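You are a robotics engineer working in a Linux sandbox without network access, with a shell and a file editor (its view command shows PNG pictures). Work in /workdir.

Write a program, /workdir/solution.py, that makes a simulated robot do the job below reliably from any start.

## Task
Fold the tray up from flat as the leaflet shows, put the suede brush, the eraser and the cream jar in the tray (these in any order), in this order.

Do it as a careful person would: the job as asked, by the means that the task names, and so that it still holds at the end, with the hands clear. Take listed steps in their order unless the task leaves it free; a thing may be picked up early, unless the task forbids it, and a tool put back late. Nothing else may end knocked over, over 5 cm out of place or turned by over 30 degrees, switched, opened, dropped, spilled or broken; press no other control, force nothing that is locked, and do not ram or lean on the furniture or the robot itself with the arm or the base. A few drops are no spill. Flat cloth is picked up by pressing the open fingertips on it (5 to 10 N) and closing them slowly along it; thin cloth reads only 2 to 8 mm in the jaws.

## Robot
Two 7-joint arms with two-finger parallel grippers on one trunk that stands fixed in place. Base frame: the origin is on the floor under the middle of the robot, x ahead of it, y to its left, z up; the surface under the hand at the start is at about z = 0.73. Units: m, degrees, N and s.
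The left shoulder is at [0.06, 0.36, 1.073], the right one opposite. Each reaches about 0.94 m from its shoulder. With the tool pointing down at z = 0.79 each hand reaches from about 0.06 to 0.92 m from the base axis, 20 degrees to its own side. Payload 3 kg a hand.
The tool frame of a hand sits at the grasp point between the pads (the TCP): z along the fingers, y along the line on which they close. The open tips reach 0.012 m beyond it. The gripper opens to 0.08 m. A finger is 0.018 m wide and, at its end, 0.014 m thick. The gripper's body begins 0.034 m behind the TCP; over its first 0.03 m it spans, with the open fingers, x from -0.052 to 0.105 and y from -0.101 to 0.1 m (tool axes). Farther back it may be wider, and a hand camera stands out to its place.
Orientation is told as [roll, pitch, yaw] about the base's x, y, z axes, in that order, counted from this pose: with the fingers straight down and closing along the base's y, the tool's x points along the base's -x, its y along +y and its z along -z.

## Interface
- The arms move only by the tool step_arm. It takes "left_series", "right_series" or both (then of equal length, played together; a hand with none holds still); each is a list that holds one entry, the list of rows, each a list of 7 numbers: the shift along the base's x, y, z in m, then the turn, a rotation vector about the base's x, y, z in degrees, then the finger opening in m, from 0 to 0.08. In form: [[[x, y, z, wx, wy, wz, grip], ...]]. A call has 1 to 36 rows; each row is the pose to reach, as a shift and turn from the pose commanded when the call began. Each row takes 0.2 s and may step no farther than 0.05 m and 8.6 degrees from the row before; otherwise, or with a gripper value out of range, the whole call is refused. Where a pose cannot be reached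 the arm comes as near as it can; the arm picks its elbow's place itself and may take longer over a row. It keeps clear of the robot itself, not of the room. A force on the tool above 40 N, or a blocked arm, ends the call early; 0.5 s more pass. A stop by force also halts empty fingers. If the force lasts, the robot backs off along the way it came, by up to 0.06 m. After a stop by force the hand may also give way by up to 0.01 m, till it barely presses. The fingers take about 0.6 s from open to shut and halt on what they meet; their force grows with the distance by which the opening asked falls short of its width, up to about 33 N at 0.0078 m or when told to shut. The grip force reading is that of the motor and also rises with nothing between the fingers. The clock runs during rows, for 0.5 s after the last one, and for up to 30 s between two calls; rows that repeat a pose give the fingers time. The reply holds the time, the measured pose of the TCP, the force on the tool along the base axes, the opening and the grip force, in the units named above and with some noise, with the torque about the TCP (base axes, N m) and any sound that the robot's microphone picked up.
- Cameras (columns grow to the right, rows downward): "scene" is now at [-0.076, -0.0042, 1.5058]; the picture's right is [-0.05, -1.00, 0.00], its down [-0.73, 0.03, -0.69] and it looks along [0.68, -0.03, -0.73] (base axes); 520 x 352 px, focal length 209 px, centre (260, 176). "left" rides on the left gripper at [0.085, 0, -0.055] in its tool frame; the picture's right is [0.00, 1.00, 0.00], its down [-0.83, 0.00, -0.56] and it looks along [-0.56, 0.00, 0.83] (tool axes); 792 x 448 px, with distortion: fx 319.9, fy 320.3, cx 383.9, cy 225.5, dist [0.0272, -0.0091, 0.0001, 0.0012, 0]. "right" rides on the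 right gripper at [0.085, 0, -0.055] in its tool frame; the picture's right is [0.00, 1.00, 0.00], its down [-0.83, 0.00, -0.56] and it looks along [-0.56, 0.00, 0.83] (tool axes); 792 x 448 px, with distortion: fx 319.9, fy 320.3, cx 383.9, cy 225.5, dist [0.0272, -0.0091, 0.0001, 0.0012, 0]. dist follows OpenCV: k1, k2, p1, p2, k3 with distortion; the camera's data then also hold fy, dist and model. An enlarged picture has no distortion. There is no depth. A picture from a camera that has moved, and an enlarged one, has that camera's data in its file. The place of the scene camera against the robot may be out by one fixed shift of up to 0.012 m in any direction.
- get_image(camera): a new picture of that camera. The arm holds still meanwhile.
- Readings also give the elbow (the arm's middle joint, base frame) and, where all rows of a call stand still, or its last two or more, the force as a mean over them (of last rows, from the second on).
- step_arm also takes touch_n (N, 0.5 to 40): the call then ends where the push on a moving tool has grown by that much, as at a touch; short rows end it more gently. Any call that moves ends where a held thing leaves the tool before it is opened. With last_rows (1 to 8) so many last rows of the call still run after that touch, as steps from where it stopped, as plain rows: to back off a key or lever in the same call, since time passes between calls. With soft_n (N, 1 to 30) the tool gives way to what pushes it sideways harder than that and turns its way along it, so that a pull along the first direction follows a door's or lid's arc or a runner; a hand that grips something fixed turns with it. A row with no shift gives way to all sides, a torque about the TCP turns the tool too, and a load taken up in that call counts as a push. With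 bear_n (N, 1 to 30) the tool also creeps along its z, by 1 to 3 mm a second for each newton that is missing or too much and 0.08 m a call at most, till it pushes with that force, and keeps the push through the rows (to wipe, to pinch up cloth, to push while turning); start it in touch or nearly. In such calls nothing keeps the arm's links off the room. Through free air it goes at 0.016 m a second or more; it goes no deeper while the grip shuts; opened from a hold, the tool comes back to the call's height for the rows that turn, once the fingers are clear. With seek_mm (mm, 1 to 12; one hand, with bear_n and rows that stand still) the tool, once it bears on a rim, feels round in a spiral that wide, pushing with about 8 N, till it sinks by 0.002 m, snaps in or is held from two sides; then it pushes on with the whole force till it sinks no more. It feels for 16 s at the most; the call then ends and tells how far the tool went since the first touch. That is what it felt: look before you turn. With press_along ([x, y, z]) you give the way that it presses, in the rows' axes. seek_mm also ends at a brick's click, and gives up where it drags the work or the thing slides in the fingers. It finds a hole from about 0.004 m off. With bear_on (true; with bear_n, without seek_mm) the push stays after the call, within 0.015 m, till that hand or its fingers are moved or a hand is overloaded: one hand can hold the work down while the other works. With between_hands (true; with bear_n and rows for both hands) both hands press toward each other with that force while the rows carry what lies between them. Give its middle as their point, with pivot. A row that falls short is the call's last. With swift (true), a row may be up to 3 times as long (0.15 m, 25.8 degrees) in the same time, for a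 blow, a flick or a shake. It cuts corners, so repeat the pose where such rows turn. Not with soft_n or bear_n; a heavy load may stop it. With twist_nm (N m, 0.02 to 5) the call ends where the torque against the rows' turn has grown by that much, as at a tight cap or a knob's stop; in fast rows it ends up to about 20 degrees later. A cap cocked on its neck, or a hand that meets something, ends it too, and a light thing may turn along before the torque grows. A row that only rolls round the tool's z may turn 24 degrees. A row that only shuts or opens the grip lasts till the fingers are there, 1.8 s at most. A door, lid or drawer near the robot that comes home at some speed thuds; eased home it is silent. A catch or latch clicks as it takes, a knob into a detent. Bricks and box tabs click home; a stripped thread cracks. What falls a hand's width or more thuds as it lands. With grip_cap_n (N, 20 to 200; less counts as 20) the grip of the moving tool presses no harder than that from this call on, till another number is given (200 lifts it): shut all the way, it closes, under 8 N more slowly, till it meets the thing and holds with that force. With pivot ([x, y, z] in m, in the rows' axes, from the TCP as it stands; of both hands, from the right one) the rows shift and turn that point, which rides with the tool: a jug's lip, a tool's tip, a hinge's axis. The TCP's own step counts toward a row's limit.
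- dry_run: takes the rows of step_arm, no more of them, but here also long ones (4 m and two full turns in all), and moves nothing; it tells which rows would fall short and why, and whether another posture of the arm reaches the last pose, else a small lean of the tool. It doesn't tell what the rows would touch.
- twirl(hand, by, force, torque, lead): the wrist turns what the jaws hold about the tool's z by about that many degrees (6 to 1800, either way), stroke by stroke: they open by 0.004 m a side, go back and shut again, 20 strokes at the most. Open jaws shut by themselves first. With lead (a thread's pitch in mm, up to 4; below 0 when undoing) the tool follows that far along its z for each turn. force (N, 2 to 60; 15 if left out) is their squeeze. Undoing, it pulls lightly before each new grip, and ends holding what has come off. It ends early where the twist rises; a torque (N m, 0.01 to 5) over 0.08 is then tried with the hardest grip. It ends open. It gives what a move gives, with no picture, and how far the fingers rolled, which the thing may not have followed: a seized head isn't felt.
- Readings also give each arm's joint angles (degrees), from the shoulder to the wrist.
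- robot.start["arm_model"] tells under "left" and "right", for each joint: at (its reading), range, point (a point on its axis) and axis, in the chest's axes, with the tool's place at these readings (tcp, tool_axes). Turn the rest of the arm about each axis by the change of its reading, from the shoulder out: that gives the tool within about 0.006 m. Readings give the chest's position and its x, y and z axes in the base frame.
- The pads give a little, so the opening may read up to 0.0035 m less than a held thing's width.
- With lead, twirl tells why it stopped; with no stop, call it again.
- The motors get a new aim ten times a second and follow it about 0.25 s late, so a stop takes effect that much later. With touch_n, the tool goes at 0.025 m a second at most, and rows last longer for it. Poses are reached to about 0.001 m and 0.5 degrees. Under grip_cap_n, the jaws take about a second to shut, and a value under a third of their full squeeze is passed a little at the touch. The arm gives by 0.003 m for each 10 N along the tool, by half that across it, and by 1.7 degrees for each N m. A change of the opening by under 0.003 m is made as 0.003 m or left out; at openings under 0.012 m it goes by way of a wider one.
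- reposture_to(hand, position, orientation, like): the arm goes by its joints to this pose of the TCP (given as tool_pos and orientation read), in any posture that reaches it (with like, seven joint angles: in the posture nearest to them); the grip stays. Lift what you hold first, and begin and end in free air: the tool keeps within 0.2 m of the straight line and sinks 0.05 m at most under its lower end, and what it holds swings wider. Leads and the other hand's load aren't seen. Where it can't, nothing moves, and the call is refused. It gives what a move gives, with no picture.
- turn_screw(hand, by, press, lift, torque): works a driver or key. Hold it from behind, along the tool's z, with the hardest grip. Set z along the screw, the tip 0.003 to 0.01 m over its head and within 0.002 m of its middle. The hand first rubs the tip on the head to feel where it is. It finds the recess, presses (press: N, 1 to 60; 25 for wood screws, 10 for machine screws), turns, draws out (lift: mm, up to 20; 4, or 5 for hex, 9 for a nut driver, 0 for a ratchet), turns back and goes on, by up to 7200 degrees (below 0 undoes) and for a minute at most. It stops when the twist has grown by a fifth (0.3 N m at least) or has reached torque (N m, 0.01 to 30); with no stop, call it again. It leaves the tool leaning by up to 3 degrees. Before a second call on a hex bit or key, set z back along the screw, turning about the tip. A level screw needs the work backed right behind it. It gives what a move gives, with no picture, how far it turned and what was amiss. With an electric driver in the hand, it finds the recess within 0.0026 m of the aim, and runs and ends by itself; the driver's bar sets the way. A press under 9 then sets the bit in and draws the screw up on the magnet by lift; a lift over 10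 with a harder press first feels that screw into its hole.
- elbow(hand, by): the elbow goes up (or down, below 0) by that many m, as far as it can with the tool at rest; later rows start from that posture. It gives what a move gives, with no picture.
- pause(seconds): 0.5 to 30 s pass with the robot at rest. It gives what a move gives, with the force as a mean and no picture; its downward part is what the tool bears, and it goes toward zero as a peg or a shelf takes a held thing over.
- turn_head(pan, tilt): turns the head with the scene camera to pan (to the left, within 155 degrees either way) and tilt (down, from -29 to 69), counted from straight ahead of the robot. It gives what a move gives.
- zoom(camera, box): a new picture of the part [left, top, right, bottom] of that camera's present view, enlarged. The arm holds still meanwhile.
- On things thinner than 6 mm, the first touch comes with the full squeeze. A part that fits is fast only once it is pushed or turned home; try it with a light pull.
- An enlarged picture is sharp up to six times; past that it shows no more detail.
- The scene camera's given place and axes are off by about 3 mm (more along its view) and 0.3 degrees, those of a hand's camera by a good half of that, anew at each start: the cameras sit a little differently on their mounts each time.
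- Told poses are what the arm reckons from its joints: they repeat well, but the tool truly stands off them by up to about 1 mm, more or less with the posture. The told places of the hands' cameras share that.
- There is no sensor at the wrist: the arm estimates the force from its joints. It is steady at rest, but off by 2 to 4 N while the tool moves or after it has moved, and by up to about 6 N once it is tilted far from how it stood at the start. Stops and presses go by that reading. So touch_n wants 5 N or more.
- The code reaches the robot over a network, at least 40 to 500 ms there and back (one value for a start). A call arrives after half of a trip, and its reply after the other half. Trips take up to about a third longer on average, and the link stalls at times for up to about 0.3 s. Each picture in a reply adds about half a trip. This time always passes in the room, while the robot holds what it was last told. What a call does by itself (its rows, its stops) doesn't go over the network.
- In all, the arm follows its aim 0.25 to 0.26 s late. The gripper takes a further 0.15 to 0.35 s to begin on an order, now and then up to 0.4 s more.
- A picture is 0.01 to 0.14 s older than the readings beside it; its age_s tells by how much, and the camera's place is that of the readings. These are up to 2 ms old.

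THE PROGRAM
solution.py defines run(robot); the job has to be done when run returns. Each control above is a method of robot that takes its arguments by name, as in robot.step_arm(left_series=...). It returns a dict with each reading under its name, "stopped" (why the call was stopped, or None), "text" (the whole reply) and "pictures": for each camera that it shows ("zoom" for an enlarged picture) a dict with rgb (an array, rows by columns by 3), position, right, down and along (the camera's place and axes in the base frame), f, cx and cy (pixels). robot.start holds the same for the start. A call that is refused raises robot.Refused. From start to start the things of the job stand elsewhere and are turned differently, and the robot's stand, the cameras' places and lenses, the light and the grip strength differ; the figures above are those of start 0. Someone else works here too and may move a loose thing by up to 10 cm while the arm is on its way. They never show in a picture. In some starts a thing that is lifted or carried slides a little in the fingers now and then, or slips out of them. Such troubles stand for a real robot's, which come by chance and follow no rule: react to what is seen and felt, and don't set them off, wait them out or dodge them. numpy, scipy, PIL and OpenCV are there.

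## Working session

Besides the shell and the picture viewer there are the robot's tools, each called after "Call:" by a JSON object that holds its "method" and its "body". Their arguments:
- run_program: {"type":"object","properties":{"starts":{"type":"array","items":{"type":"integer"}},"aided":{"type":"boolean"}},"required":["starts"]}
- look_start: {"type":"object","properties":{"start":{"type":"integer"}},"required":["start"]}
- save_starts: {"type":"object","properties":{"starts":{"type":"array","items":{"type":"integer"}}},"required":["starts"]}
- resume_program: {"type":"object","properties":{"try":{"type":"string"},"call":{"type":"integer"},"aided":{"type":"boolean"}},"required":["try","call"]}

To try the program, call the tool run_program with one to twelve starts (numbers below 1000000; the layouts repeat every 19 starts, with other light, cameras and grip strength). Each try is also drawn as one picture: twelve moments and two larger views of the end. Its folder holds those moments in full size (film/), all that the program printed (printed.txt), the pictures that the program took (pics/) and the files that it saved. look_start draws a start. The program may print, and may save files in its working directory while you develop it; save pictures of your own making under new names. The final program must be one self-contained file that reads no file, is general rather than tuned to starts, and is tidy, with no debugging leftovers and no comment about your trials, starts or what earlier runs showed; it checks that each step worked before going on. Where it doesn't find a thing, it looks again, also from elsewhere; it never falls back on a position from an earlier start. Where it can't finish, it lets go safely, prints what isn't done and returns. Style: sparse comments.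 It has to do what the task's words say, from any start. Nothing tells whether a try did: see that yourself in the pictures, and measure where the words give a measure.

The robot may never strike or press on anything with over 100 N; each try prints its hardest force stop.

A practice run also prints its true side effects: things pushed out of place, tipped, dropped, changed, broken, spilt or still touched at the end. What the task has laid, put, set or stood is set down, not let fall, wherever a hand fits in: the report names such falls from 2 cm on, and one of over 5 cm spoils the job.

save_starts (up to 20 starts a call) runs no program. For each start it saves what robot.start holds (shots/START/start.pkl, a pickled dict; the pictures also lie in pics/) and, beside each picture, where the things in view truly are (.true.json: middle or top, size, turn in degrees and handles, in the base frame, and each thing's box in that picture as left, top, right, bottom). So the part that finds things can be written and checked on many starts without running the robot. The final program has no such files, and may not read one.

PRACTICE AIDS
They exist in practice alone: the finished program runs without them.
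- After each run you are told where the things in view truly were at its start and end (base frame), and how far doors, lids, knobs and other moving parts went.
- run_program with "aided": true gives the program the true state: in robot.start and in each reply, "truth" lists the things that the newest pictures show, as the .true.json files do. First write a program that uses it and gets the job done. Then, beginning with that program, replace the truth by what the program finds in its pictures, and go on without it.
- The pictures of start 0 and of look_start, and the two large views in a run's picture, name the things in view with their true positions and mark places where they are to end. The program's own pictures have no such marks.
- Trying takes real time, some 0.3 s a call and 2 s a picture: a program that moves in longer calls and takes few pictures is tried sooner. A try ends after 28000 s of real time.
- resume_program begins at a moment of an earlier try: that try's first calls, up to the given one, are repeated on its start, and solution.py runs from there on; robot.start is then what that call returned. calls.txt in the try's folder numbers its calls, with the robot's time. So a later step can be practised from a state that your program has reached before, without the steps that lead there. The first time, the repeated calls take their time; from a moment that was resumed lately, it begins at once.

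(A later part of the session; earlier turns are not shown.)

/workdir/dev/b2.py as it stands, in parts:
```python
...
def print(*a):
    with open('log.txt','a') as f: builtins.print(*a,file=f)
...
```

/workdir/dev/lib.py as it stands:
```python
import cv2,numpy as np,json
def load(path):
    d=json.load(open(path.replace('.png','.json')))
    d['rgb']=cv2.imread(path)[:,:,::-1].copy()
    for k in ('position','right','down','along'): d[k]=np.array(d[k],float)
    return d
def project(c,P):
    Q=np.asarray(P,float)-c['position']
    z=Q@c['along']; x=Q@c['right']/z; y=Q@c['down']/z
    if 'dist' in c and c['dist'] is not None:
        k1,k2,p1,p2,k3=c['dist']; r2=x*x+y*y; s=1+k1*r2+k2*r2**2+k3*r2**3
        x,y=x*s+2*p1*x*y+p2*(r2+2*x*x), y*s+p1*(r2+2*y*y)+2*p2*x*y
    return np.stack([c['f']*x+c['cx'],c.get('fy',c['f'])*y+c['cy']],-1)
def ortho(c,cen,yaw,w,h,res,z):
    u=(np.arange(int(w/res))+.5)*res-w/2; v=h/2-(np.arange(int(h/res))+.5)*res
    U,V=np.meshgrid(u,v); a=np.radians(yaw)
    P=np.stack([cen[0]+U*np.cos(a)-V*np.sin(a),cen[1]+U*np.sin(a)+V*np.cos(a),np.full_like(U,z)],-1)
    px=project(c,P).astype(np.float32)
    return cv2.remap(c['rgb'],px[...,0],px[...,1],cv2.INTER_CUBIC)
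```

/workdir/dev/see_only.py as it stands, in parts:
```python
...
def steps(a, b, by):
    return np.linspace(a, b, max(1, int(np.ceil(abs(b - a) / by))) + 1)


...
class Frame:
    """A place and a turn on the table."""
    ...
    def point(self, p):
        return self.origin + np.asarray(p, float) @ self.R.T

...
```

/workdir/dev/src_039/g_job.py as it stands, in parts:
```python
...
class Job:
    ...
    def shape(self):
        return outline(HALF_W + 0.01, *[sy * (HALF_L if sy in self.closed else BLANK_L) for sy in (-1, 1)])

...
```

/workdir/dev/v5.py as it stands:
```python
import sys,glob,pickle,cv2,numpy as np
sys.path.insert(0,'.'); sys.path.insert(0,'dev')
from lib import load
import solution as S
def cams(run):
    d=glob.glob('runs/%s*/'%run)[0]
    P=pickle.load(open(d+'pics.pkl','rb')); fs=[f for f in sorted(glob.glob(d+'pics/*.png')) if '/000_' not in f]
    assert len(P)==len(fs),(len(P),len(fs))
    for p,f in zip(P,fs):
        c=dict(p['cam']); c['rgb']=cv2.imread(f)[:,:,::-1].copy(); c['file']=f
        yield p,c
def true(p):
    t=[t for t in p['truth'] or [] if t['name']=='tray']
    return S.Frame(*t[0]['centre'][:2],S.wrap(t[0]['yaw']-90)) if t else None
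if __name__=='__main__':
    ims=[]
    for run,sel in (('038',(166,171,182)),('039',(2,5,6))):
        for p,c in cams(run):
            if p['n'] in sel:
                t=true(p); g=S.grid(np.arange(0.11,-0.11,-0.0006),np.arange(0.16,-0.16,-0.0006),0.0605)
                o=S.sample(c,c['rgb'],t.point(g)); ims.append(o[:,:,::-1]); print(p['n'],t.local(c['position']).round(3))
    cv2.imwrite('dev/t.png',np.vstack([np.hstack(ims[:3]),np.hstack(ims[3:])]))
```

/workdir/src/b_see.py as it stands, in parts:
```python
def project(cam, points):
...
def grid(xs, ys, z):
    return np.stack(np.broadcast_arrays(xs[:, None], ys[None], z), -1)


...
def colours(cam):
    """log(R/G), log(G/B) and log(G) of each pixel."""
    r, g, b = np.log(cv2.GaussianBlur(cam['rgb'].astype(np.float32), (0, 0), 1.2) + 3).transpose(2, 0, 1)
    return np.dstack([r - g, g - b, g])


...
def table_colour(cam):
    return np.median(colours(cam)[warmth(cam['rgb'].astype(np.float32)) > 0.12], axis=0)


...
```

```bash
cd /workdir && sed -n '/#199 /,/#256 /p' runs/041_start17/log.txt | sed 's/bw=.*rwt=[0-9]*//' | cut -c1-150; sed -n '/#229 /,/#247 /p' runs/041_start5/log.txt | sed 's/bw=.*rwt=[0-9]*//' | cut -c1-150
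```

```text
    #199 r[   7 -110   20] F[0 0 0] w30 |  (0.639 0.121 -8.0)
    #200 r[   6 -109   18] F[ 0  0 -1] w30 |  (0.639 0.121 -8.0)
    #201 r[   6 -109   16] F[-2  0  3] w30 |  (0.639 0.121 -8.0)
    #202 r[   7 -108   16] F[-1  2  7] w30 |  (0.639 0.121 -8.0)
    #203 r[   7 -108   15] F[-3  0 11] w30 |  (0.639 0.121 -8.0)
    #204 r[   7 -108   15] F[-6 -1 17] w30 |  (0.639 0.121 -8.0)
    #205 r[   6 -110  128] F[-1  0  0] w30 |  (0.639 0.121 -8.0)
#205 t=461 == put ('suede brush',)
#205 t=461 == check ()
  #206 heard: thud
  #207 find r0.05 (0.641 0.162 4.6) q0.196 err [  1 -12] -0.4 | 
  #209 find r0.20 (0.645 0.172 4.4) q0.228 err [ 6 -3] -0.6 | 
  #211 find r0.05 (0.642 0.172 3.6) q0.184 err [ 3 -2] -1.4 | 
#211 t=472 == fetch_tray ()
  spot (0.633 0.000 0.2) edge (0.528 0.000 0.2)
  #216 find r0.05 (0.654 -0.045 4.5) q0.061 err [  -4 -220] -0.5 | 
  #218 find r0.20 (0.638 0.176 5.2) q0.135 err [-1  2] 0.2 | 
  #220 find r0.05 (0.642 0.172 3.6) q0.198 err [ 3 -2] -1.4 | 
  #220 TROUBLE Trouble('the tray has slipped') | 
  #220 TROUBLE Trouble('the tray has slipped') | 
#222 t=495 == put ('suede brush',)
#222 t=495 == check ()
  #224 find r0.05 (0.639 0.172 4.7) q0.236 err [ 0 -2] -0.3 | 
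#224 t=498 == fetch_tray ()
  #226 find r0.05 (0.639 0.172 4.9) q0.254 err [-1 -2] -0.1 | 
  spot (0.633 0.000 0.2) edge (0.528 0.000 0.2)
  #233 find r0.05 (0.635 0.002 0.1) q0.374 err [2 1] 0.1 | 
  #237 suede brush (0.710 -0.264 67.2) base 0.01 err [1 1] 0 (0.755, 0)
  #237 eraser (0.780 -0.301 56.3) base 0.01 err [2 0] 0 (0.75, 0)
  #237 cream jar (0.861 -0.342 -42.1) base 0.01 err [4 4] 75 (0.76, 0)
  #239 suede brush (0.710 -0.263 67.9) base 0.01 err [0 1] 1 (0.755, 0)
  #239 eraser (0.780 -0.300 56.3) base 0.01 err [1 0] 0 (0.75, 0)
  #239 cream jar (0.858 -0.341 0.0) base 0.01 err [4 1] -63 (0.76, 0)
  grasp [0.    0.    0.025] heading -0 tilt 0 0.06
  #241 suede brush (0.710 -0.261 68.2) base 0.01 err [-3  0] 1 (0.755, 0)
  #241 eraser (0.780 -0.300 56.3) base 0.01 err [1 0] 0 (0.75, 0)
  slot [-0.017  0.03   0.028] heading 90
  #247 find r0.12 (0.633 0.005 -0.4) q0.209 err [0 4] -0.4 | 
#250 t=550 == check ()
  #252 find r0.05 (0.636 0.002 0.3) q0.368 err [3 1] 0.3 | 
  #252 TROUBLE Trouble('the suede brush is not in the tray') | 
#252 t=554 == put ('eraser',)
#252 t=554 == fetch_tray ()
  #254 eraser (0.780 -0.300 57.5) base 0.01 err [1 0] 2 (0.75, 0)
  #254 cream jar (0.862 -0.339 -51.3) base 0.01 err [0 4] 66 (0.76, 0)
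  grasp [0.    0.    0.022] heading -0 tilt 0 0.052
  #256 eraser (0.780 -0.300 56.3) base 0.01 err [1 0] 0 (0.75, 0)
    #229 r[   9 -112   26] F[-1  0  0] w30 |  (0.492 0.222 -9.0)
    #230 r[   7 -112   18] F[0 0 0] w30 |  (0.493 0.222 -9.0)
    #231 r[   8 -111   16] F[ 0 -1  4] w30 |  (0.492 0.221 -9.0)
    #232 r[   8 -110   16] F[-2 -1 10] w30 |  (0.492 0.221 -9.0)
    #233 r[   9 -110   15] F[-3 -2 13] w30 |  (0.492 0.221 -9.0)
    #234 r[   9 -109   15] F[-4 -5 20] w30 |  (0.492 0.221 -9.0)
    #235 r[   8 -112  128] F[-1  0  0] w30 |  (0.492 0.222 -9.0)
#235 t=535 == put ('suede brush',)
#235 t=535 == check ()
  #236 heard: thud
  #237 find r0.05 (0.508 0.246 -3.3) q0.393 err [2 3] -0.3 | 
#237 t=539 == fetch_tray ()
  spot (0.486 0.160 -0.1) edge (0.380 0.000 -0.1)
  #242 find r0.05 (0.507 0.207 -3.5) q0.178 err [  3 -36] -0.5 | 
  #244 find r0.20 (0.510 0.247 -2.5) q0.234 err [3 4] 0.5 | 
  #246 find r0.05 (0.507 0.244 -3.2) q0.326 err [1 1] -0.2 | 
  #246 TROUBLE Trouble('the tray has slipped') | 
  #246 TROUBLE Trouble('the tray has slipped') | 
#248 t=559 == put ('suede brush',)
#248 t=559 == check ()
  #250 find r0.05 (0.507 0.243 -3.3) q0.270 err [1 0] -0.3 | 
  #250 suede brush (0.534 0.133 -7.4) base 0.00 err [ -78 -263] -30 (0.755, 0)
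#250 t=561 == fetch_tray ()
  #252 find r0.05 (0.506 0.242 -3.3) q0.297 err [ 0 -1] -0.3 | 
  spot (0.486 0.160 -0.1) edge (0.380 0.000 -0.1)
  #259 find r0.05 (0.489 0.162 0.8) q0.296 err [3 1] 0.8 | 
  #263 suede brush (0.510 0.056 -0.9) base 0.00 err [ -25 -201] -24 (0.755, 0)
  #265 suede brush (0.566 -0.143 22.4) base 0.01 err [0 4] -1 (0.755, 0)
  #267 suede brush (0.566 -0.139 22.4) base 0.01 err [-1  1] -1 (0.755, 0)
  #267 eraser (0.591 -0.216 11.3) base 0.01 err [0 1] -1 (0.75, 0)
  #267 cream jar (0.616 -0.302 -45.0) base 0.01 err [4 4] -64 (0.76, 0)
  grasp [0.    0.    0.025] heading -0 tilt 0 0.06
  #269 suede brush (0.569 -0.138 22.2) base 0.01 err [-4  0] -1 (0.755, 0)
  #269 eraser (0.591 -0.216 12.1) base 0.01 err [0 1] 0 (0.75, 0)
  slot [-0.017  0.03   0.028] heading 90
  #275 find r0.12 (0.487 0.166 -0.4) q0.192 err [1 5] -0.4 | 
#278 t=620 == check ()
  #280 find r0.05 (0.487 0.162 -0.0) q0.321 err [1 1] -0.0 | 
  #280 TROUBLE Trouble('the suede brush is not in the tray') | 
#280 t=623 == put ('eraser',)
#280 t=623 == fetch_tray ()
  #282 eraser (0.591 -0.215 11.3) base 0.01 err [0 0] -1 (0.75, 0)
  #282 cream jar (0.621 -0.301 -90.0) base 0.01 err [-1  5] 71 (0.76, 0)
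  grasp [0.    0.    0.022] heading -0 tilt 0 0.052
  #284 eraser (0.591 -0.215 11.3) base 0.01 err [0 0] -1 (0.75, 0)
  slot [ 0.022 -0.055  0.028] heading -0
  #290 find r0.12 (0.552 0.165 4.7) q0.135 err [66  4] 4.7 | 
  #292 find r0.12 (0.667 0.233 0.0) q0.167 err [181  72] 0.0 | 
  #293 right hand out of reach, approached as far as the arm can: row 5 (row 5: the arm is stretched; short by 0.022 m and 1.0 degrees)
  #293 TROUBLE Trouble('a pose is out of reach') | 
  #294 right hand out of reach, approached as far as the arm can: row 11 (row 11: the arm is stretched; short by 0.005 m and 0.0 degrees)
  #295 right hand out of reach, approached as far as the arm can: row 6 (row 6: the arm is stretched; short by 0.005 m and 0.0 degrees)
#299 t=659 == put ('eraser',)
#299 t=659 == check ()
  #301 find r0.05 (0.627 0.187 0.1) q0.146 err [141  26] 0.1 | 
  #303 find r0.20 (0.633 0.180 1.6) q0.120 err [147  19] 1.6 | 
  #305 find r0.05 (0.628 0.156 -0.3) q0.180 err [142  -5] -0.3 | 
  #305 suede brush (0.507 0.051 0.0) base 0.00 err [140  33] 89 (0.748, 0)
  #305 eraser (0.664 0.162 0.0) base 0.00 err [3 0] -1 (0.74, 0)
#305 t=669 == put ('cream jar',)
#305 t=669 == fetch_tray ()
  #307 find r0.05 (0.628 0.153 -0.5) q0.156 err [142  -8] -0.5 | 
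  spot (0.565 0.080 -0.1) edge (0.380 0.000 -0.1)
  #314 find r0.05 (0.571 0.027 0.4) q0.179 err [147 -59] 0.4 | 
  #316 find r0.20 (0.571 0.017 -0.1) q0.181 err [148 -69] -0.1 | 
  #318 find r0.05 (0.568 0.016 -0.4) q0.143 err [145 -70] -0.4 | 
  #318 TROUBLE Trouble('the tray has slipped') | 
  #318 TROUBLE Trouble('the tray has slipped') | 
#320 t=697 == put ('cream jar',)
#320 t=697 == check ()
  #322 find r0.05 (0.572 0.028 -0.1) q0.172 err [148 -58] -0.1 | 
  #322 eraser (0.660 0.155 2.0) base 0.00 err [7 7] 1 (0.74, 0)
#322 t=701 == fetch_tray ()
  #324 cream jar (0.619 -0.298 0.0) base 0.01 err [0 1] -19 (0.76, 0)
  grasp [0.   0.   0.03] heading -0 tilt 0 0.072
  #326 cream jar (0.624 -0.296 -24.8) base 0.01 err [-5  1] -44 (0.76, 0)
  slot [0.031 0.04  0.028] heading -0
  #332 find r0.12 (0.568 0.048 16.4) q0.096 err [144 -38] 16.4 | 
  #333 TROUBLE Trouble('the way into the tray is not free') | 
  #334 STOP stopped in row 21 (right hand): the force on the tool changed by as much as was asked; the commanded pose now 
#337 t=734 == put ('suede brush',)
#337 t=734 == check ()
  #339 find r0.05 (0.568 0.084 0.6) q0.185 err [144  -2] 0.6 | 
  #341 find r0.20 (0.571 0.086 0.1) q0.180 err [147   0] 0.1 | 
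  #343 find r0.05 (0.567 0.089 0.6) q0.184 err [143   3] 0.6 | 
  #343 eraser (0.661 0.158 2.0) base 0.00 err [6 4] 1 (0.74, 0)
#343 t=743 == fetch_tray ()
  #345 suede brush (0.432 0.111 -90.0) base 0.00 err [ 5 23] -1 (0.748, 0)
  #347 suede brush (0.420 0.113 74.1) base 0.00 err [ 3 11] -17 (0.748, 0)
  grasp [0.    0.    0.025] heading -0 tilt 0 0.06
  #351 suede brush (0.413 0.117 -90.0) base 0.00 err [0 4] -1 (0.748, 0)
  grasp [0.    0.    0.025] heading 180 tilt 0 0.06
  #355 suede brush (0.412 0.117 -88.8) base 0.00 err [-1  3] 0 (0.748, 0)
  grasp [0.    0.    0.025] heading 180 tilt 0 0.06
  #357 TROUBLE Trouble('the suede brush does not stay where it was seen') | 
#358 t=765 == put ('suede brush',)
#358 t=765 == check ()
  #360 find r0.05 (0.568 0.090 0.5) q0.175 err [144   4] 0.5 | 
  #360 eraser (0.661 0.158 2.0) base 0.00 err [6 4] 1 (0.74, 0)
#360 t=769 == fetch_tray ()
  #362 suede brush (0.412 0.117 -90.0) base 0.00 err [-1  3] -1 (0.748, 0)
  grasp [0.    0.    0.025] heading 180 tilt 0 0.06
  #366 suede brush (0.413 0.117 -89.0) base 0.00 err [-1  4] -0 (0.748, 0)
  grasp [0.    0.    0.025] heading 180 tilt 0 0.06
  #370 suede brush (0.412 0.117 -90.0) base 0.00 err [0 3] -1 (0.748, 0)
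  grasp [0.    0.    0.025] heading 180 tilt 0 0.06
  #372 TROUBLE Trouble('the suede brush does not stay where it was seen') | 
#373 t=790 == put ('eraser',)
#373 t=790 == check ()
  #375 find r0.05 (0.567 0.089 0.5) q0.179 err [143   3] 0.5 | 
  #375 eraser (0.661 0.158 2.1) base 0.00 err [6 4] 1 (0.74, 0)
#375 t=793 == fetch_tray ()
  #377 suede brush (0.437 0.114 87.8) base 0.00 err [ 2 28] -3 (0.748, 0)
  #377 eraser (0.665 0.161 0.0) base 0.00 err [2 0] -1 (0.74, 0)
  grasp [-0.014  0.     0.022] heading -0 tilt 8 0.052
  #379 eraser (0.658 0.162 2.0) base 0.00 err [9 0] 1 (0.74, 0)
  slot [ 0.01  -0.055  0.028] heading -0
  #385 find r0.12 (0.564 0.057 0.1) q0.266 err [140 -29] 0.1 | 
  #387 find r0.12 (0.567 0.022 0.1) q0.178 err [143 -64] 0.1 | 
  #389 find r0.12 (0.564 0.026 -0.4) q0.176 err [140 -60] -0.4 | 
  #390 STOP stopped in row 20 (right hand): the force on the tool changed by as much as was asked; the commanded pose now 
#392 t=828 == check ()
  #394 find r0.05 (0.571 0.026 -0.3) q0.176 err [147 -60] -0.3 | 
  #394 eraser (0.591 -0.028 0.0) base 0.00 err [ 1 -1] 1 (0.745, 29)
#394 t=829 == put ('cream jar',)
#394 t=829 == fetch_tray ()
  #396 suede brush (0.501 0.050 -90.0) base 0.00 err [68 91] -1 (0.748, 0)
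  #396 eraser (0.592 -0.033 -3.0) base 0.00 err [0 4] -2 (0.745, 29)
  #396 cream jar (0.618 -0.301 45.0) base 0.01 err [2 4] 26 (0.76, 0)
  #398 cream jar (0.620 -0.297 -45.0) base 0.01 err [-1  0] -64 (0.76, 0)
  grasp [0.   0.   0.03] heading 45 tilt 0 0.072
  #400 cream jar (0.624 -0.296 -25.0) base 0.01 err [-5  0] -44 (0.76, 0)
  slot [0.031 0.04  0.028] heading -0
  #406 find r0.12 (0.663 -0.008 19.0) q0.092 err [239 -94] 19.0 | 
  #407 TROUBLE Trouble('the way into the tray is not free') | 
  #408 STOP stopped in row 20 (right hand): the force on the tool changed by as much as was asked; the commanded pose now 
#411 t=866 == put ('cream jar',)
#411 t=866 == check ()
  #413 find r0.05 (0.568 0.080 0.1) q0.183 err [144  -6] 0.1 | 
  #415 find r0.20 (0.571 0.094 0.5) q0.153 err [147   8] 0.5 | 
  #417 find r0.05 (0.567 0.089 0.5) q0.208 err [143   3] 0.5 | 
  #417 eraser (0.592 -0.026 0.0) base 0.00 err [ 0 -3] 1 (0.745, 29)
#417 t=875 == fetch_tray ()
  #419 suede brush (0.502 0.050 -90.0) base 0.00 err [67 91] -1 (0.748, 0)
  #419 eraser (0.592 -0.033 0.0) base 0.00 err [0 4] 1 (0.745, 29)
  #419 cream jar (0.618 -0.299 26.6) base 0.01 err [1 3] 8 (0.76, 0)
  #421 cream jar (0.620 -0.296 26.6) base 0.01 err [-1  1] 8 (0.76, 0)
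  grasp [0.   0.   0.03] heading -15 tilt 0 0.072
  #423 cream jar (0.624 -0.297 57.0) base 0.01 err [-6  2] 38 (0.76, 0)
  slot [0.031 0.04  0.028] heading -0
  #429 find r0.12 (0.591 0.084 3.4) q0.084 err [167  -2] 3.4 | 
  #430 TROUBLE Trouble('the way into the tray is not free') | 
  #431 STOP stopped in row 20 (right hand): the force on the tool changed by as much as was asked; the commanded pose now 
#434 t=912 == put ('suede brush',)
#434 t=912 == check ()
  #436 find r0.05 (0.568 0.089 0.4) q0.199 err [144   3] 0.4 | 
  #436 eraser (0.591 -0.026 0.0) base 0.00 err [ 1 -3] 1 (0.745, 29)
#436 t=915 == fetch_tray ()
  #438 suede brush (0.432 0.111 -90.0) base 0.00 err [ 6 23] -1 (0.748, 0)
  #438 eraser (0.592 -0.027 0.0) base 0.00 err [ 0 -2] 1 (0.745, 29)
  #440 suede brush (0.419 0.113 75.1) base 0.00 err [ 3 10] -16 (0.748, 0)
  #440 eraser (0.590 -0.025 2.9) base 0.00 err [ 2 -4] 4 (0.745, 29)
  grasp [0.    0.    0.025] heading -0 tilt 0 0.06
  #444 suede brush (0.413 0.117 -88.8) base 0.00 err [-1  4] 0 (0.748, 0)
  #444 eraser (0.590 -0.026 0.0) base 0.00 err [ 2 -3] 1 (0.745, 29)
  grasp [0.    0.    0.025] heading 180 tilt 0 0.06
  #448 suede brush (0.413 0.117 -90.0) base 0.00 err [0 4] -1 (0.748, 0)
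  grasp [0.    0.    0.025] heading 180 tilt 0 0.06
  #450 TROUBLE Trouble('the suede brush does not stay where it was seen') | 
#451 t=937 == put ('suede brush',)
#451 t=937 == check ()
  #453 find r0.05 (0.567 0.089 0.4) q0.204 err [143   3] 0.4 | 
  #453 eraser (0.591 -0.026 0.0) base 0.00 err [ 1 -3] 1 (0.745, 29)
#453 t=941 == fetch_tray ()
  #455 suede brush (0.412 0.117 -89.1) base 0.00 err [-1  3] -0 (0.748, 0)
  grasp [0.    0.    0.025] heading 180 tilt 0 0.06
  #459 suede brush (0.412 0.116 -90.0) base 0.00 err [0 3] -1 (0.748, 0)
  grasp [0.    0.    0.025] heading 180 tilt 0 0.06
  #463 suede brush (0.412 0.117 -88.6) base 0.00 err [-1  3] 0 (0.748, 0)
  grasp [0.    0.    0.025] heading 180 tilt 0 0.06
  #465 TROUBLE Trouble('the suede brush does not stay where it was seen') | 
#466 t=962 == put ('eraser',)
#466 t=962 == check ()
  #468 find r0.05 (0.567 0.089 0.5) q0.196 err [143   3] 0.5 | 
  #468 eraser (0.591 -0.026 0.0) base 0.00 err [ 1 -3] 1 (0.745, 29)
#468 t=966 == fetch_tray ()
  #470 eraser (0.592 -0.029 0.0) base 0.00 err [0 0] 1 (0.745, 29)
  grasp [0.    0.    0.022] heading -0 tilt 0 0.04
  #472 eraser (0.590 -0.029 0.0) base 0.00 err [2 0] 1 (0.745, 29)
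  slot [ 0.022 -0.055  0.028] heading -0
  #478 find r0.12 (0.588 0.054 8.1) q0.121 err [164 -32] 8.1 | 
  #480 find r0.12 (0.597 0.057 10.1) q0.107 err [173 -29] 10.1 | 
  #482 find r0.12 (0.603 0.059 10.0) q0.100 err [179 -27] 10.0 | 
#485 t=995 == check ()
  #487 find r0.05 (0.567 0.096 1.1) q0.154 err [143  10] 1.1 | 
  #489 find r0.20 (0.571 0.086 0.1) q0.170 err [147   0] 0.1 | 
  #491 find r0.05 (0.568 0.093 0.9) q0.175 err [144   7] 0.9 | 
  #491 eraser (0.626 0.000 9.5) base 0.00 err [ 4 -1] -1 (0.74, 0)
  #491 TROUBLE Trouble('the eraser is not in the tray') | 
#491 t=1003 == put ('eraser',)
#491 t=1003 == fetch_tray ()
  #493 suede brush (0.496 0.037 -90.0) base 0.00 err [80 86] -1 (0.748, 0)
  #493 eraser (0.630 -0.000 11.3) base 0.00 err [0 0] 1 (0.74, 0)
  grasp [0.019 0.    0.022] heading -0 tilt 0 0.04
  #495 eraser (0.626 -0.001 10.3) base 0.00 err [4 0] 0 (0.74, 0)
  slot [ 0.041 -0.055  0.028] heading -0
  #501 find r0.12 (0.685 0.147 6.8) q0.120 err [261  61] 6.8 | 
  #502 right hand out of reach, approached as far as the arm can: row 5 (row 5: the arm is stretched; short by 0.008 m and 0.0 degrees)
  #503 find r0.12 (0.680 0.193 4.5) q0.105 err [256 107] 4.5 | 
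  #504 right hand out of reach, approached as far as the arm can: row 1 (row 1: the arm is stretched; short by 0.022 m and 1.0 degrees)
  #504 TROUBLE Trouble('a pose is out of reach') | 
  #505 right hand out of reach, approached as far as the arm can: row 11 (row 11: the arm is stretched; short by 0.005 m and 0.0 degrees)
  #506 right hand out of reach, approached as far as the arm can: row 6 (row 6: the arm is stretched; short by 0.005 m and 0.0 degrees)
#510 t=1038 == put ('cream jar',)
#510 t=1038 == check ()
  #512 find r0.05 (0.678 0.204 4.2) q0.067 err [254 118] 4.2 | 
  #514 find r0.20 (0.595 0.052 0.3) q0.149 err [171 -34] 0.3 | 
  #516 find r0.05 (0.568 0.082 -0.0) q0.181 err [144  -4] -0.0 | 
  #518 find r0.20 (0.569 0.083 1.5) q0.158 err [145  -3] 1.5 | 
  #520 find r0.05 (0.568 0.089 0.5) q0.178 err [144   3] 0.5 | 
  #520 eraser (0.694 0.087 3.6) base 0.00 err [8 2] -1 (0.74, 0)
#520 t=1055 == fetch_tray ()
  #522 suede brush (0.501 0.052 89.2) base 0.00 err [65 91] -2 (0.748, 0)
  #522 eraser (0.689 0.071 -90.0) base 0.01 err [15 18] 85 (0.74, 0)
  #522 cream jar (0.619 -0.300 40.6) base 0.01 err [1 3] 22 (0.76, 0)
  #524 cream jar (0.620 -0.297 -90.0) base 0.01 err [-1  0] 71 (0.76, 0)
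  grasp [0.   0.   0.03] heading 90 tilt 0 0.072
  #526 cream jar (0.624 -0.295 -25.0) base 0.01 err [-5  0] -44 (0.76, 0)
  slot [0.031 0.04  0.028] heading -0
  #532 find r0.12 (0.591 0.052 5.2) q0.087 err [167 -34] 5.2 | 
  #533 TROUBLE Trouble('the way into the tray is not free') | 
  #534 STOP stopped in row 20 (right hand): the force on the tool changed by as much as was asked; the commanded pose now 
#537 t=1092 == put ('cream jar',)
#537 t=1092 == check ()
  #539 find r0.05 (0.571 0.044 -0.1) q0.180 err [147 -42] -0.1 | 
  #541 find r0.20 (0.571 0.083 0.2) q0.167 err [147  -3] 0.2 | 
  #543 find r0.05 (0.567 0.084 0.1) q0.173 err [143  -2] 0.1 | 
  #543 eraser (0.694 0.087 5.2) base 0.00 err [8 2] 0 (0.74, 0)
#543 t=1102 == fetch_tray ()
  #545 suede brush (0.502 0.054 -90.0) base 0.00 err [64 92] -1 (0.748, 0)
  #545 eraser (0.688 0.070 -90.0) base 0.01 err [15 18] 85 (0.74, 0)
  #545 cream jar (0.618 -0.300 38.7) base 0.01 err [2 4] 20 (0.76, 0)
  #547 cream jar (0.620 -0.297 -45.0) base 0.01 err [0 1] -64 (0.76, 0)
  grasp [0.   0.   0.03] heading 45 tilt 0 0.072
  #549 cream jar (0.624 -0.295 -23.6) base 0.01 err [-5  1] -43 (0.76, 0)
  slot [0.031 0.04  0.028] heading -0
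  #555 find r0.12 (0.593 0.053 3.0) q0.087 err [169 -33] 3.0 | 
  #556 TROUBLE Trouble('the way into the tray is not free') | 
  #557 STOP stopped in row 21 (right hand): the force on the tool changed by as much as was asked; the commanded pose now 
#560 t=1138 cpu=65 END 
```

```bash
cd /workdir && sed -n '/#58 /,/#74 /p' runs/041_start5/log.txt | cut -c1-170;  sed -n '/#88 /,/#96 /p' runs/041_start3/log.txt | cut -c1-170
```

```text
  #58 find r0.05 (0.451 0.201 2.5) q0.225 err [0 0] 0.5 | bw=90 lbe=-22 rbe=-22
     angle 88.5 amp 0.259 med 0.009
     angle None amp 0.008 med 0.004
#58 t=115 == long_wall (-1,)
    #59 r[ 16 -90 163] F[-1 -3 -1] w80 l[ 31 319 250] F[-2  1  0] w80 | bw=90 lbe=-22 rbe=-22 (0.451 0.201 2.0)
  #60 find r0.05 (0.451 0.203 2.2) q0.176 err [0 2] 0.2 | bw=90 lbe=-22 rbe=-22
     angle 88.0 amp 0.128 med 0.005
     angle None amp 0.006 med 0.003
    #61 r[-104  -78   25] F[1 3 1] w80 l[ 3 65 18] F[-1  0  0] w80 | bw=90 lbe=-22 rbe=-22 (0.451 0.201 2.0)
    #62 l[ 5 64  4] F[-2  0  4] w80 | bw=90 lbe=-22 rbe=-22 (0.451 0.201 3.0)
    #63 l[ 5 64  4] F[-6  1 19] w80 | bw=90 lbe=-22 rbe=-22 (0.451 0.201 3.0)
    #64 r[-80 -78  -5] F[1 3 1] w80 | bw=90 lbe=-22 rbe=-22 (0.452 0.201 2.0)
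    #66 r[-41 -80  48] F[-4 -1  1] w80 | bw=90 fw=82 lbe=-22 rbe=-22 (0.457 0.200 4.0)
  #67 find r0.02 (0.460 0.201 3.3) q0.109 err [3 0] -0.7 | bw=90 fw=82 lbe=-22 rbe=-22
  #68 STOP stopped in row 7 (left hand): the force on the tool passed its limit at 53 N (the readings are from after the 
  #68 TROUBLE Trouble('stopped in row 7 (left hand): the force on the tool passed its limit at 53 N (the readings are from after the stop); the commanded pose is now the 
    #69 r[-69 -82 139] F[ 2  1 -1] w75 | bw=89 fw=46 lbe=-22 rbe=-22 (0.485 0.210 13.0)
    #70 l[-17  59 138] F[-4 -2 -1] w80 | bw=89 fw=46 lbe=-22 rbe=-22 (0.485 0.210 13.0)
#70 t=146 == long_wall (-1,)
    #71 r[-27 -94 163] F[-1 -2  0] w78 l[ 56 307 249] F[0 0 1] w80 | bw=89 fw=46 lbe=-22 rbe=-22 (0.485 0.210 13.0)
  #72 find r0.05 (0.486 0.210 13.5) q0.144 err [1 0] 0.5 | bw=89 fw=46 lbe=-22 rbe=-22
    #73 r[ 16 -89 253] F[ 0 -2 -1] w78 l[ 55 306 250] F[0 0 1] w80 | bw=89 fw=46 lbe=-22 rbe=-22 (0.485 0.210 13.0)
  #74 find r0.20 (0.485 0.210 13.4) q0.122 err [0 0] 0.4 | bw=89 fw=46 lbe=-22 rbe=-22
    #88 r[-42 -87  54] F[-1  0  1] w80 | bw=93 fw=93 lbe=-35 lfe=-36 rbe=-35 rfe=-36 (0.400 0.143 4.0)
    #89 r[-41 -87 138] F[0 0 0] w80 | bw=93 fw=93 lbe=-35 lfe=-36 rbe=-35 rfe=-36 (0.400 0.143 4.0)
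    #90 l[  2  62 132] F[ 1 -2  0] w80 | bw=93 fw=93 lbe=-35 lfe=-36 rbe=-35 rfe=-36 (0.399 0.143 4.0)
    #91 r[ 15 -91 163] F[ 0  0 -1] w80 l[ 93 313 250] F[0 0 0] w80 | bw=93 fw=93 lbe=-35 lfe=-36 rbe=-35 rfe=-36 (0.399 0.143 4.0)
  #92 find r0.05 (0.399 0.142 4.3) q0.175 err [ 0 -1] 0.3 | bw=93 fw=93 lbe=-35 lfe=-36 rbe=-35 rfe=-36
     angle 93.5 amp 0.460 med 0.006
     angle 94.0 amp 0.745 med 0.009
#92 t=179 == ears (-1,)
  #93 left hand out of reach, approached as far as the arm can: row 11 (row 11: the arm would meet the robot's body; short by 0.006 m and 2.0 degrees)
    #93 r[ 16 -91 163] F[ 1 -1  0] w80 l[-53  86 143] F[ 2 -1  2] w52 | bw=93 fw=93 lbe=-35 lfe=-36 rbe=-35 rfe=-36 (0.399 0.143 4.0)
  #94 find r0.05 (0.399 0.142 4.3) q0.184 err [ 0 -1] 0.3 | bw=93 fw=93 lbe=-35 lfe=-36 rbe=-35 rfe=-36
  #95 left hand out of reach, approached as far as the arm can: row 1 (row 1: the arm would meet the robot's body; short by 0.016 m and 2.0 degrees)
  #95 TROUBLE Trouble('a pose is out of reach') | bw=93 fw=93 lbe=-35 lfe=-36 rbe=-35 rfe=-36
#95 t=185 == ears (-1,)
  #96 left hand out of reach, approached as far as the arm can: row 2 (row 2: the arm would meet the robot's body; short by 0.018 m and 5.0 degrees)
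```

```bash
cd /workdir && cat > dev/sh2.py <<'E'
import sys; sys.path.insert(0,'dev')
from v5 import *
cols=int(sys.argv[1]); w=int(sys.argv[2]); ims=[]
for a in sys.argv[3:]:
    run,ns=a.split(':'); ns=[int(n) for n in ns.split(',')]
    for p,c in cams(run):
        if p['n'] in ns:
            im=cv2.resize(c['rgb'][:,:,::-1],None,fx=w/792,fy=w/792,interpolation=cv2.INTER_AREA)
            cv2.putText(im,'%s #%d'%(run,p['n']),(3,14),0,0.45,(0,255,255),1); ims.append(im)
while len(ims)%cols: ims.append(ims[0]*0)
cv2.imwrite('dev/t.png',np.vstack([np.hstack(ims[i:i+cols]) for i in range(0,len(ims),cols)]))
E
sed -i 's/^def cams(run):/def cams(run):\n    run=run.replace("_","_start") if "_" in run and "start" not in run else run/' dev/v5.py
python3 dev/sh2.py 3 560 041_5:67,250,263,280,290,343 041_17:247,252,262,264,266,273
```

```text
(no output)
```

View /workdir/dev/t.png

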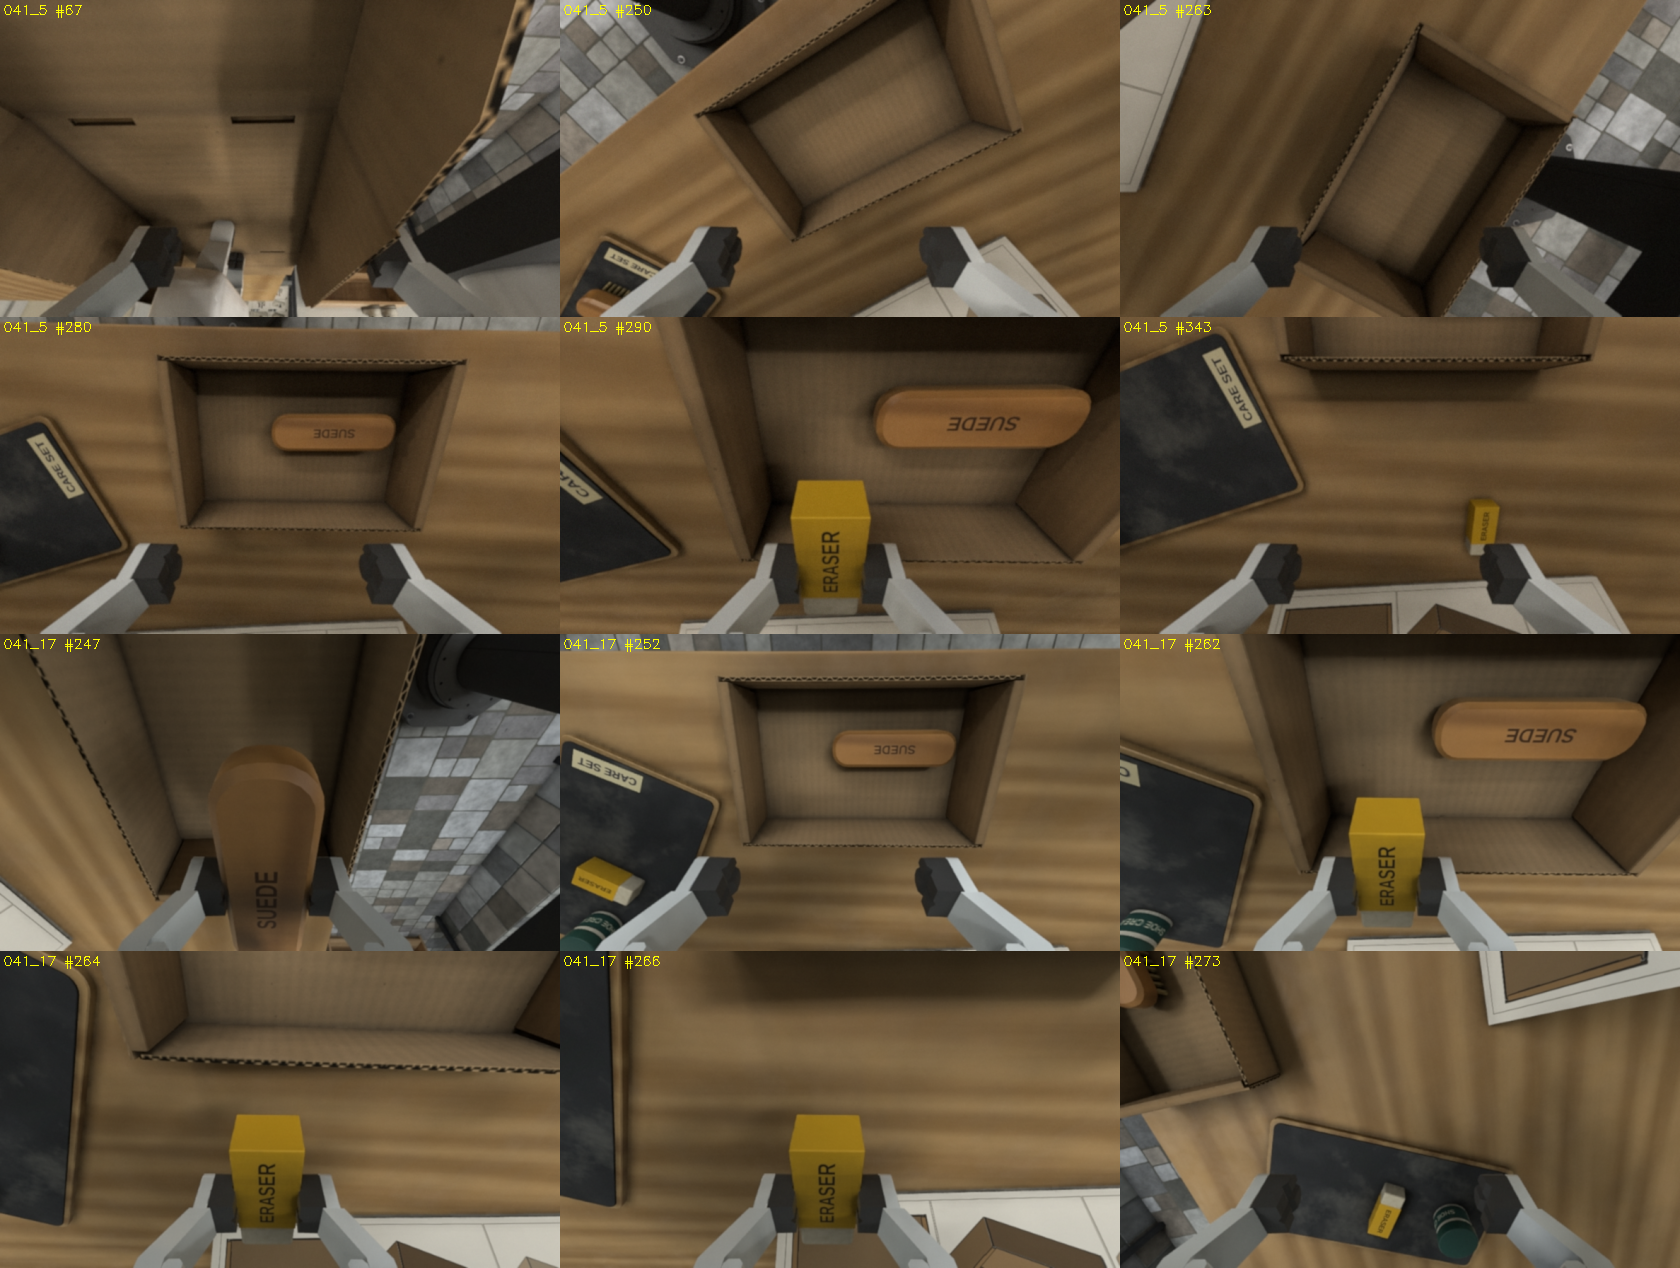

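```bash
cd /workdir && python3 -c "import matplotlib; print(matplotlib.__version__)"; cat > dev/v8.py <<'E'
import sys; sys.path.insert(0,'dev')
from v5 import *
def truth(p,name):
    t=[t for t in p['truth'] or [] if t['name']==name]
    return t[0] if t else None
rows=[]
for run in ('040','041_5','041_17'):
    L=list(cams(run)); wood=S.table_colour(L[1][1]); print(run,wood)
    B=[];O=[]
    for p,c in L:
        if 'right' not in c['file'] or (run!='040' and p['n']<230): continue
        col=S.colours(c)-wood; t=truth(p,'suede brush')
        m=np.zeros(col.shape[:2],np.uint8)
        if t:
            f=S.Frame(*t['centre'][:2],t['yaw']); z=t['centre'][2]-0.73+0.015
            px=S.project(c,f.point(S.grid(S.steps(-.045,.045,.004),S.steps(-.01,.01,.004),z).reshape(-1,3))).astype(int)
            ok=(px>0).all(1)&(px[:,0]<792)&(px[:,1]<300); B.append(col[px[ok,1],px[ok,0]])
            box=S.project(c,f.point([(x,y,zz) for x in(-.065,.065) for y in(-.024,.024) for zz in (z,z-0.03)])).astype(np.int32)
            cv2.fillConvexPoly(m,cv2.convexHull(box),1)
            O.append(col[::4,::4][m[::4,::4]==0])
    B=np.vstack(B);O=np.vstack(O)
    ims=[]
    for ch in (0,1):
        def H(A): 
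            h=np.histogram2d(A[:,2],A[:,ch],bins=(np.linspace(-2.5,1,281),np.linspace(-0.3,0.7,501)))[0][::-1]
            return np.clip(np.log1p(h)/np.log1p(h.max())*255*1.3,0,255)
        im=np.uint8(np.dstack([H(O),H(O),H(B)])).copy()
        for v in np.arange(-0.2,0.7,0.1): x=int((v+0.3)*500); im[::4,x]=(0,255,255) if abs(v)<1e-6 else (90,90,90)
        for v in np.arange(-2,1,0.5): y=int((1-v)*80); im[y,::4]=(0,255,255) if abs(v)<1e-6 else (90,90,90)
        ims.append(im)
    def H(A):
        h=np.histogram2d(A[:,1],A[:,0],bins=(np.linspace(-0.3,0.5,281),np.linspace(-0.3,0.7,501)))[0][::-1]
        return np.clip(np.log1p(h)/np.log1p(h.max())*255*1.3,0,255)
    im=np.uint8(np.dstack([H(O),H(O),H(B)])).copy(); im[::4,150]=(0,255,255); im[175,::4]=(0,255,255); ims.append(im)
    rows.append(np.hstack(ims))
cv2.imwrite('dev/t.png',np.vstack(rows))
E
python3 dev/v8.py
```

```text
040 [0.17364955 0.3171382  4.744626  ]
041_5 [0.24760818 0.4266696  4.453125  ]
041_17 [0.19981241 0.36843824 4.610277  ]Traceback (most recent call last):
  File "<string>", line 1, in <module>
    import matplotlib; print(matplotlib.__version__)
    ^^^^^^^^^^^^^^^^^
ModuleNotFoundError: No module named 'matplotlib'
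```

View /workdir/dev/t.png

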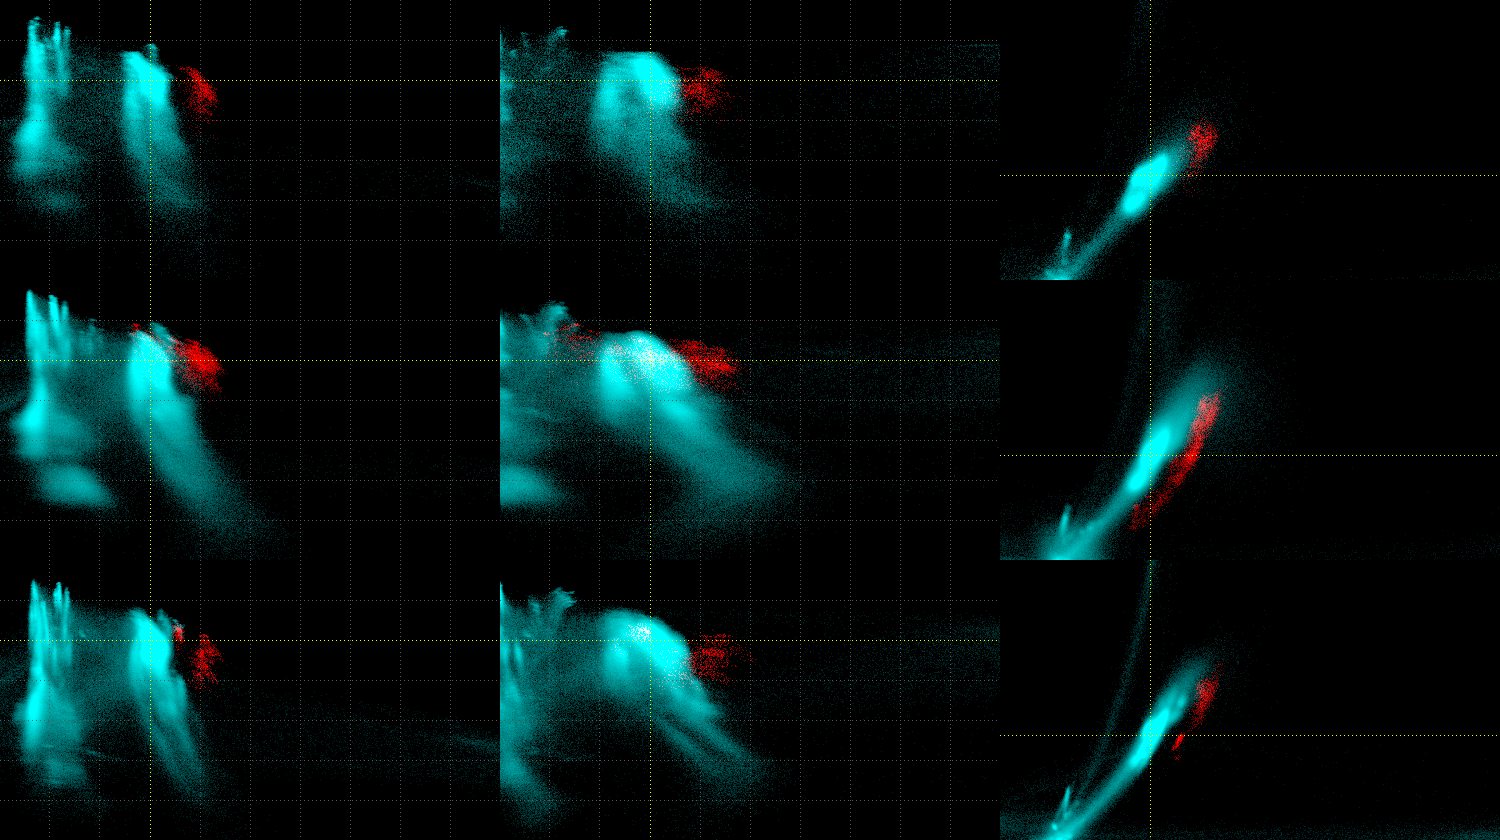

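```bash
cd /workdir && cat > dev/v9.py <<'E'
import sys; sys.path.insert(0,'dev')
from v5 import *
ims=[]
for a in sys.argv[1:]:
    run,ns=a.split(':'); ns=[int(n) for n in ns.split(',')]
    L=list(cams(run)); wood=S.table_colour(L[1][1])
    for p,c in L:
        if p['n'] in ns:
            col=S.colours(c)-wood
            s=cv2.GaussianBlur((col@np.array([1,-0.35,0.03])).astype(np.float32),(0,0),1.5)
            im=np.uint8(np.clip((s+0.05)/0.15,0,1)*255)[...,None].repeat(3,2); im[(s>0.04)&(col[...,1]>-0.2),0]=0
            ims.append(cv2.resize(im,None,fx=.5,fy=.5,interpolation=cv2.INTER_AREA))
while len(ims)%4: ims.append(ims[0]*0)
cv2.imwrite('dev/t.png',np.vstack([np.hstack(ims[i:i+4]) for i in range(0,len(ims),4)]))
E
python3 dev/v9.py 040:21,23,25,36 041_5:250,263,265,267,269,280,345,347,351,396 041_17:237,239,241,252,262,273
```

```text
(no output)
```

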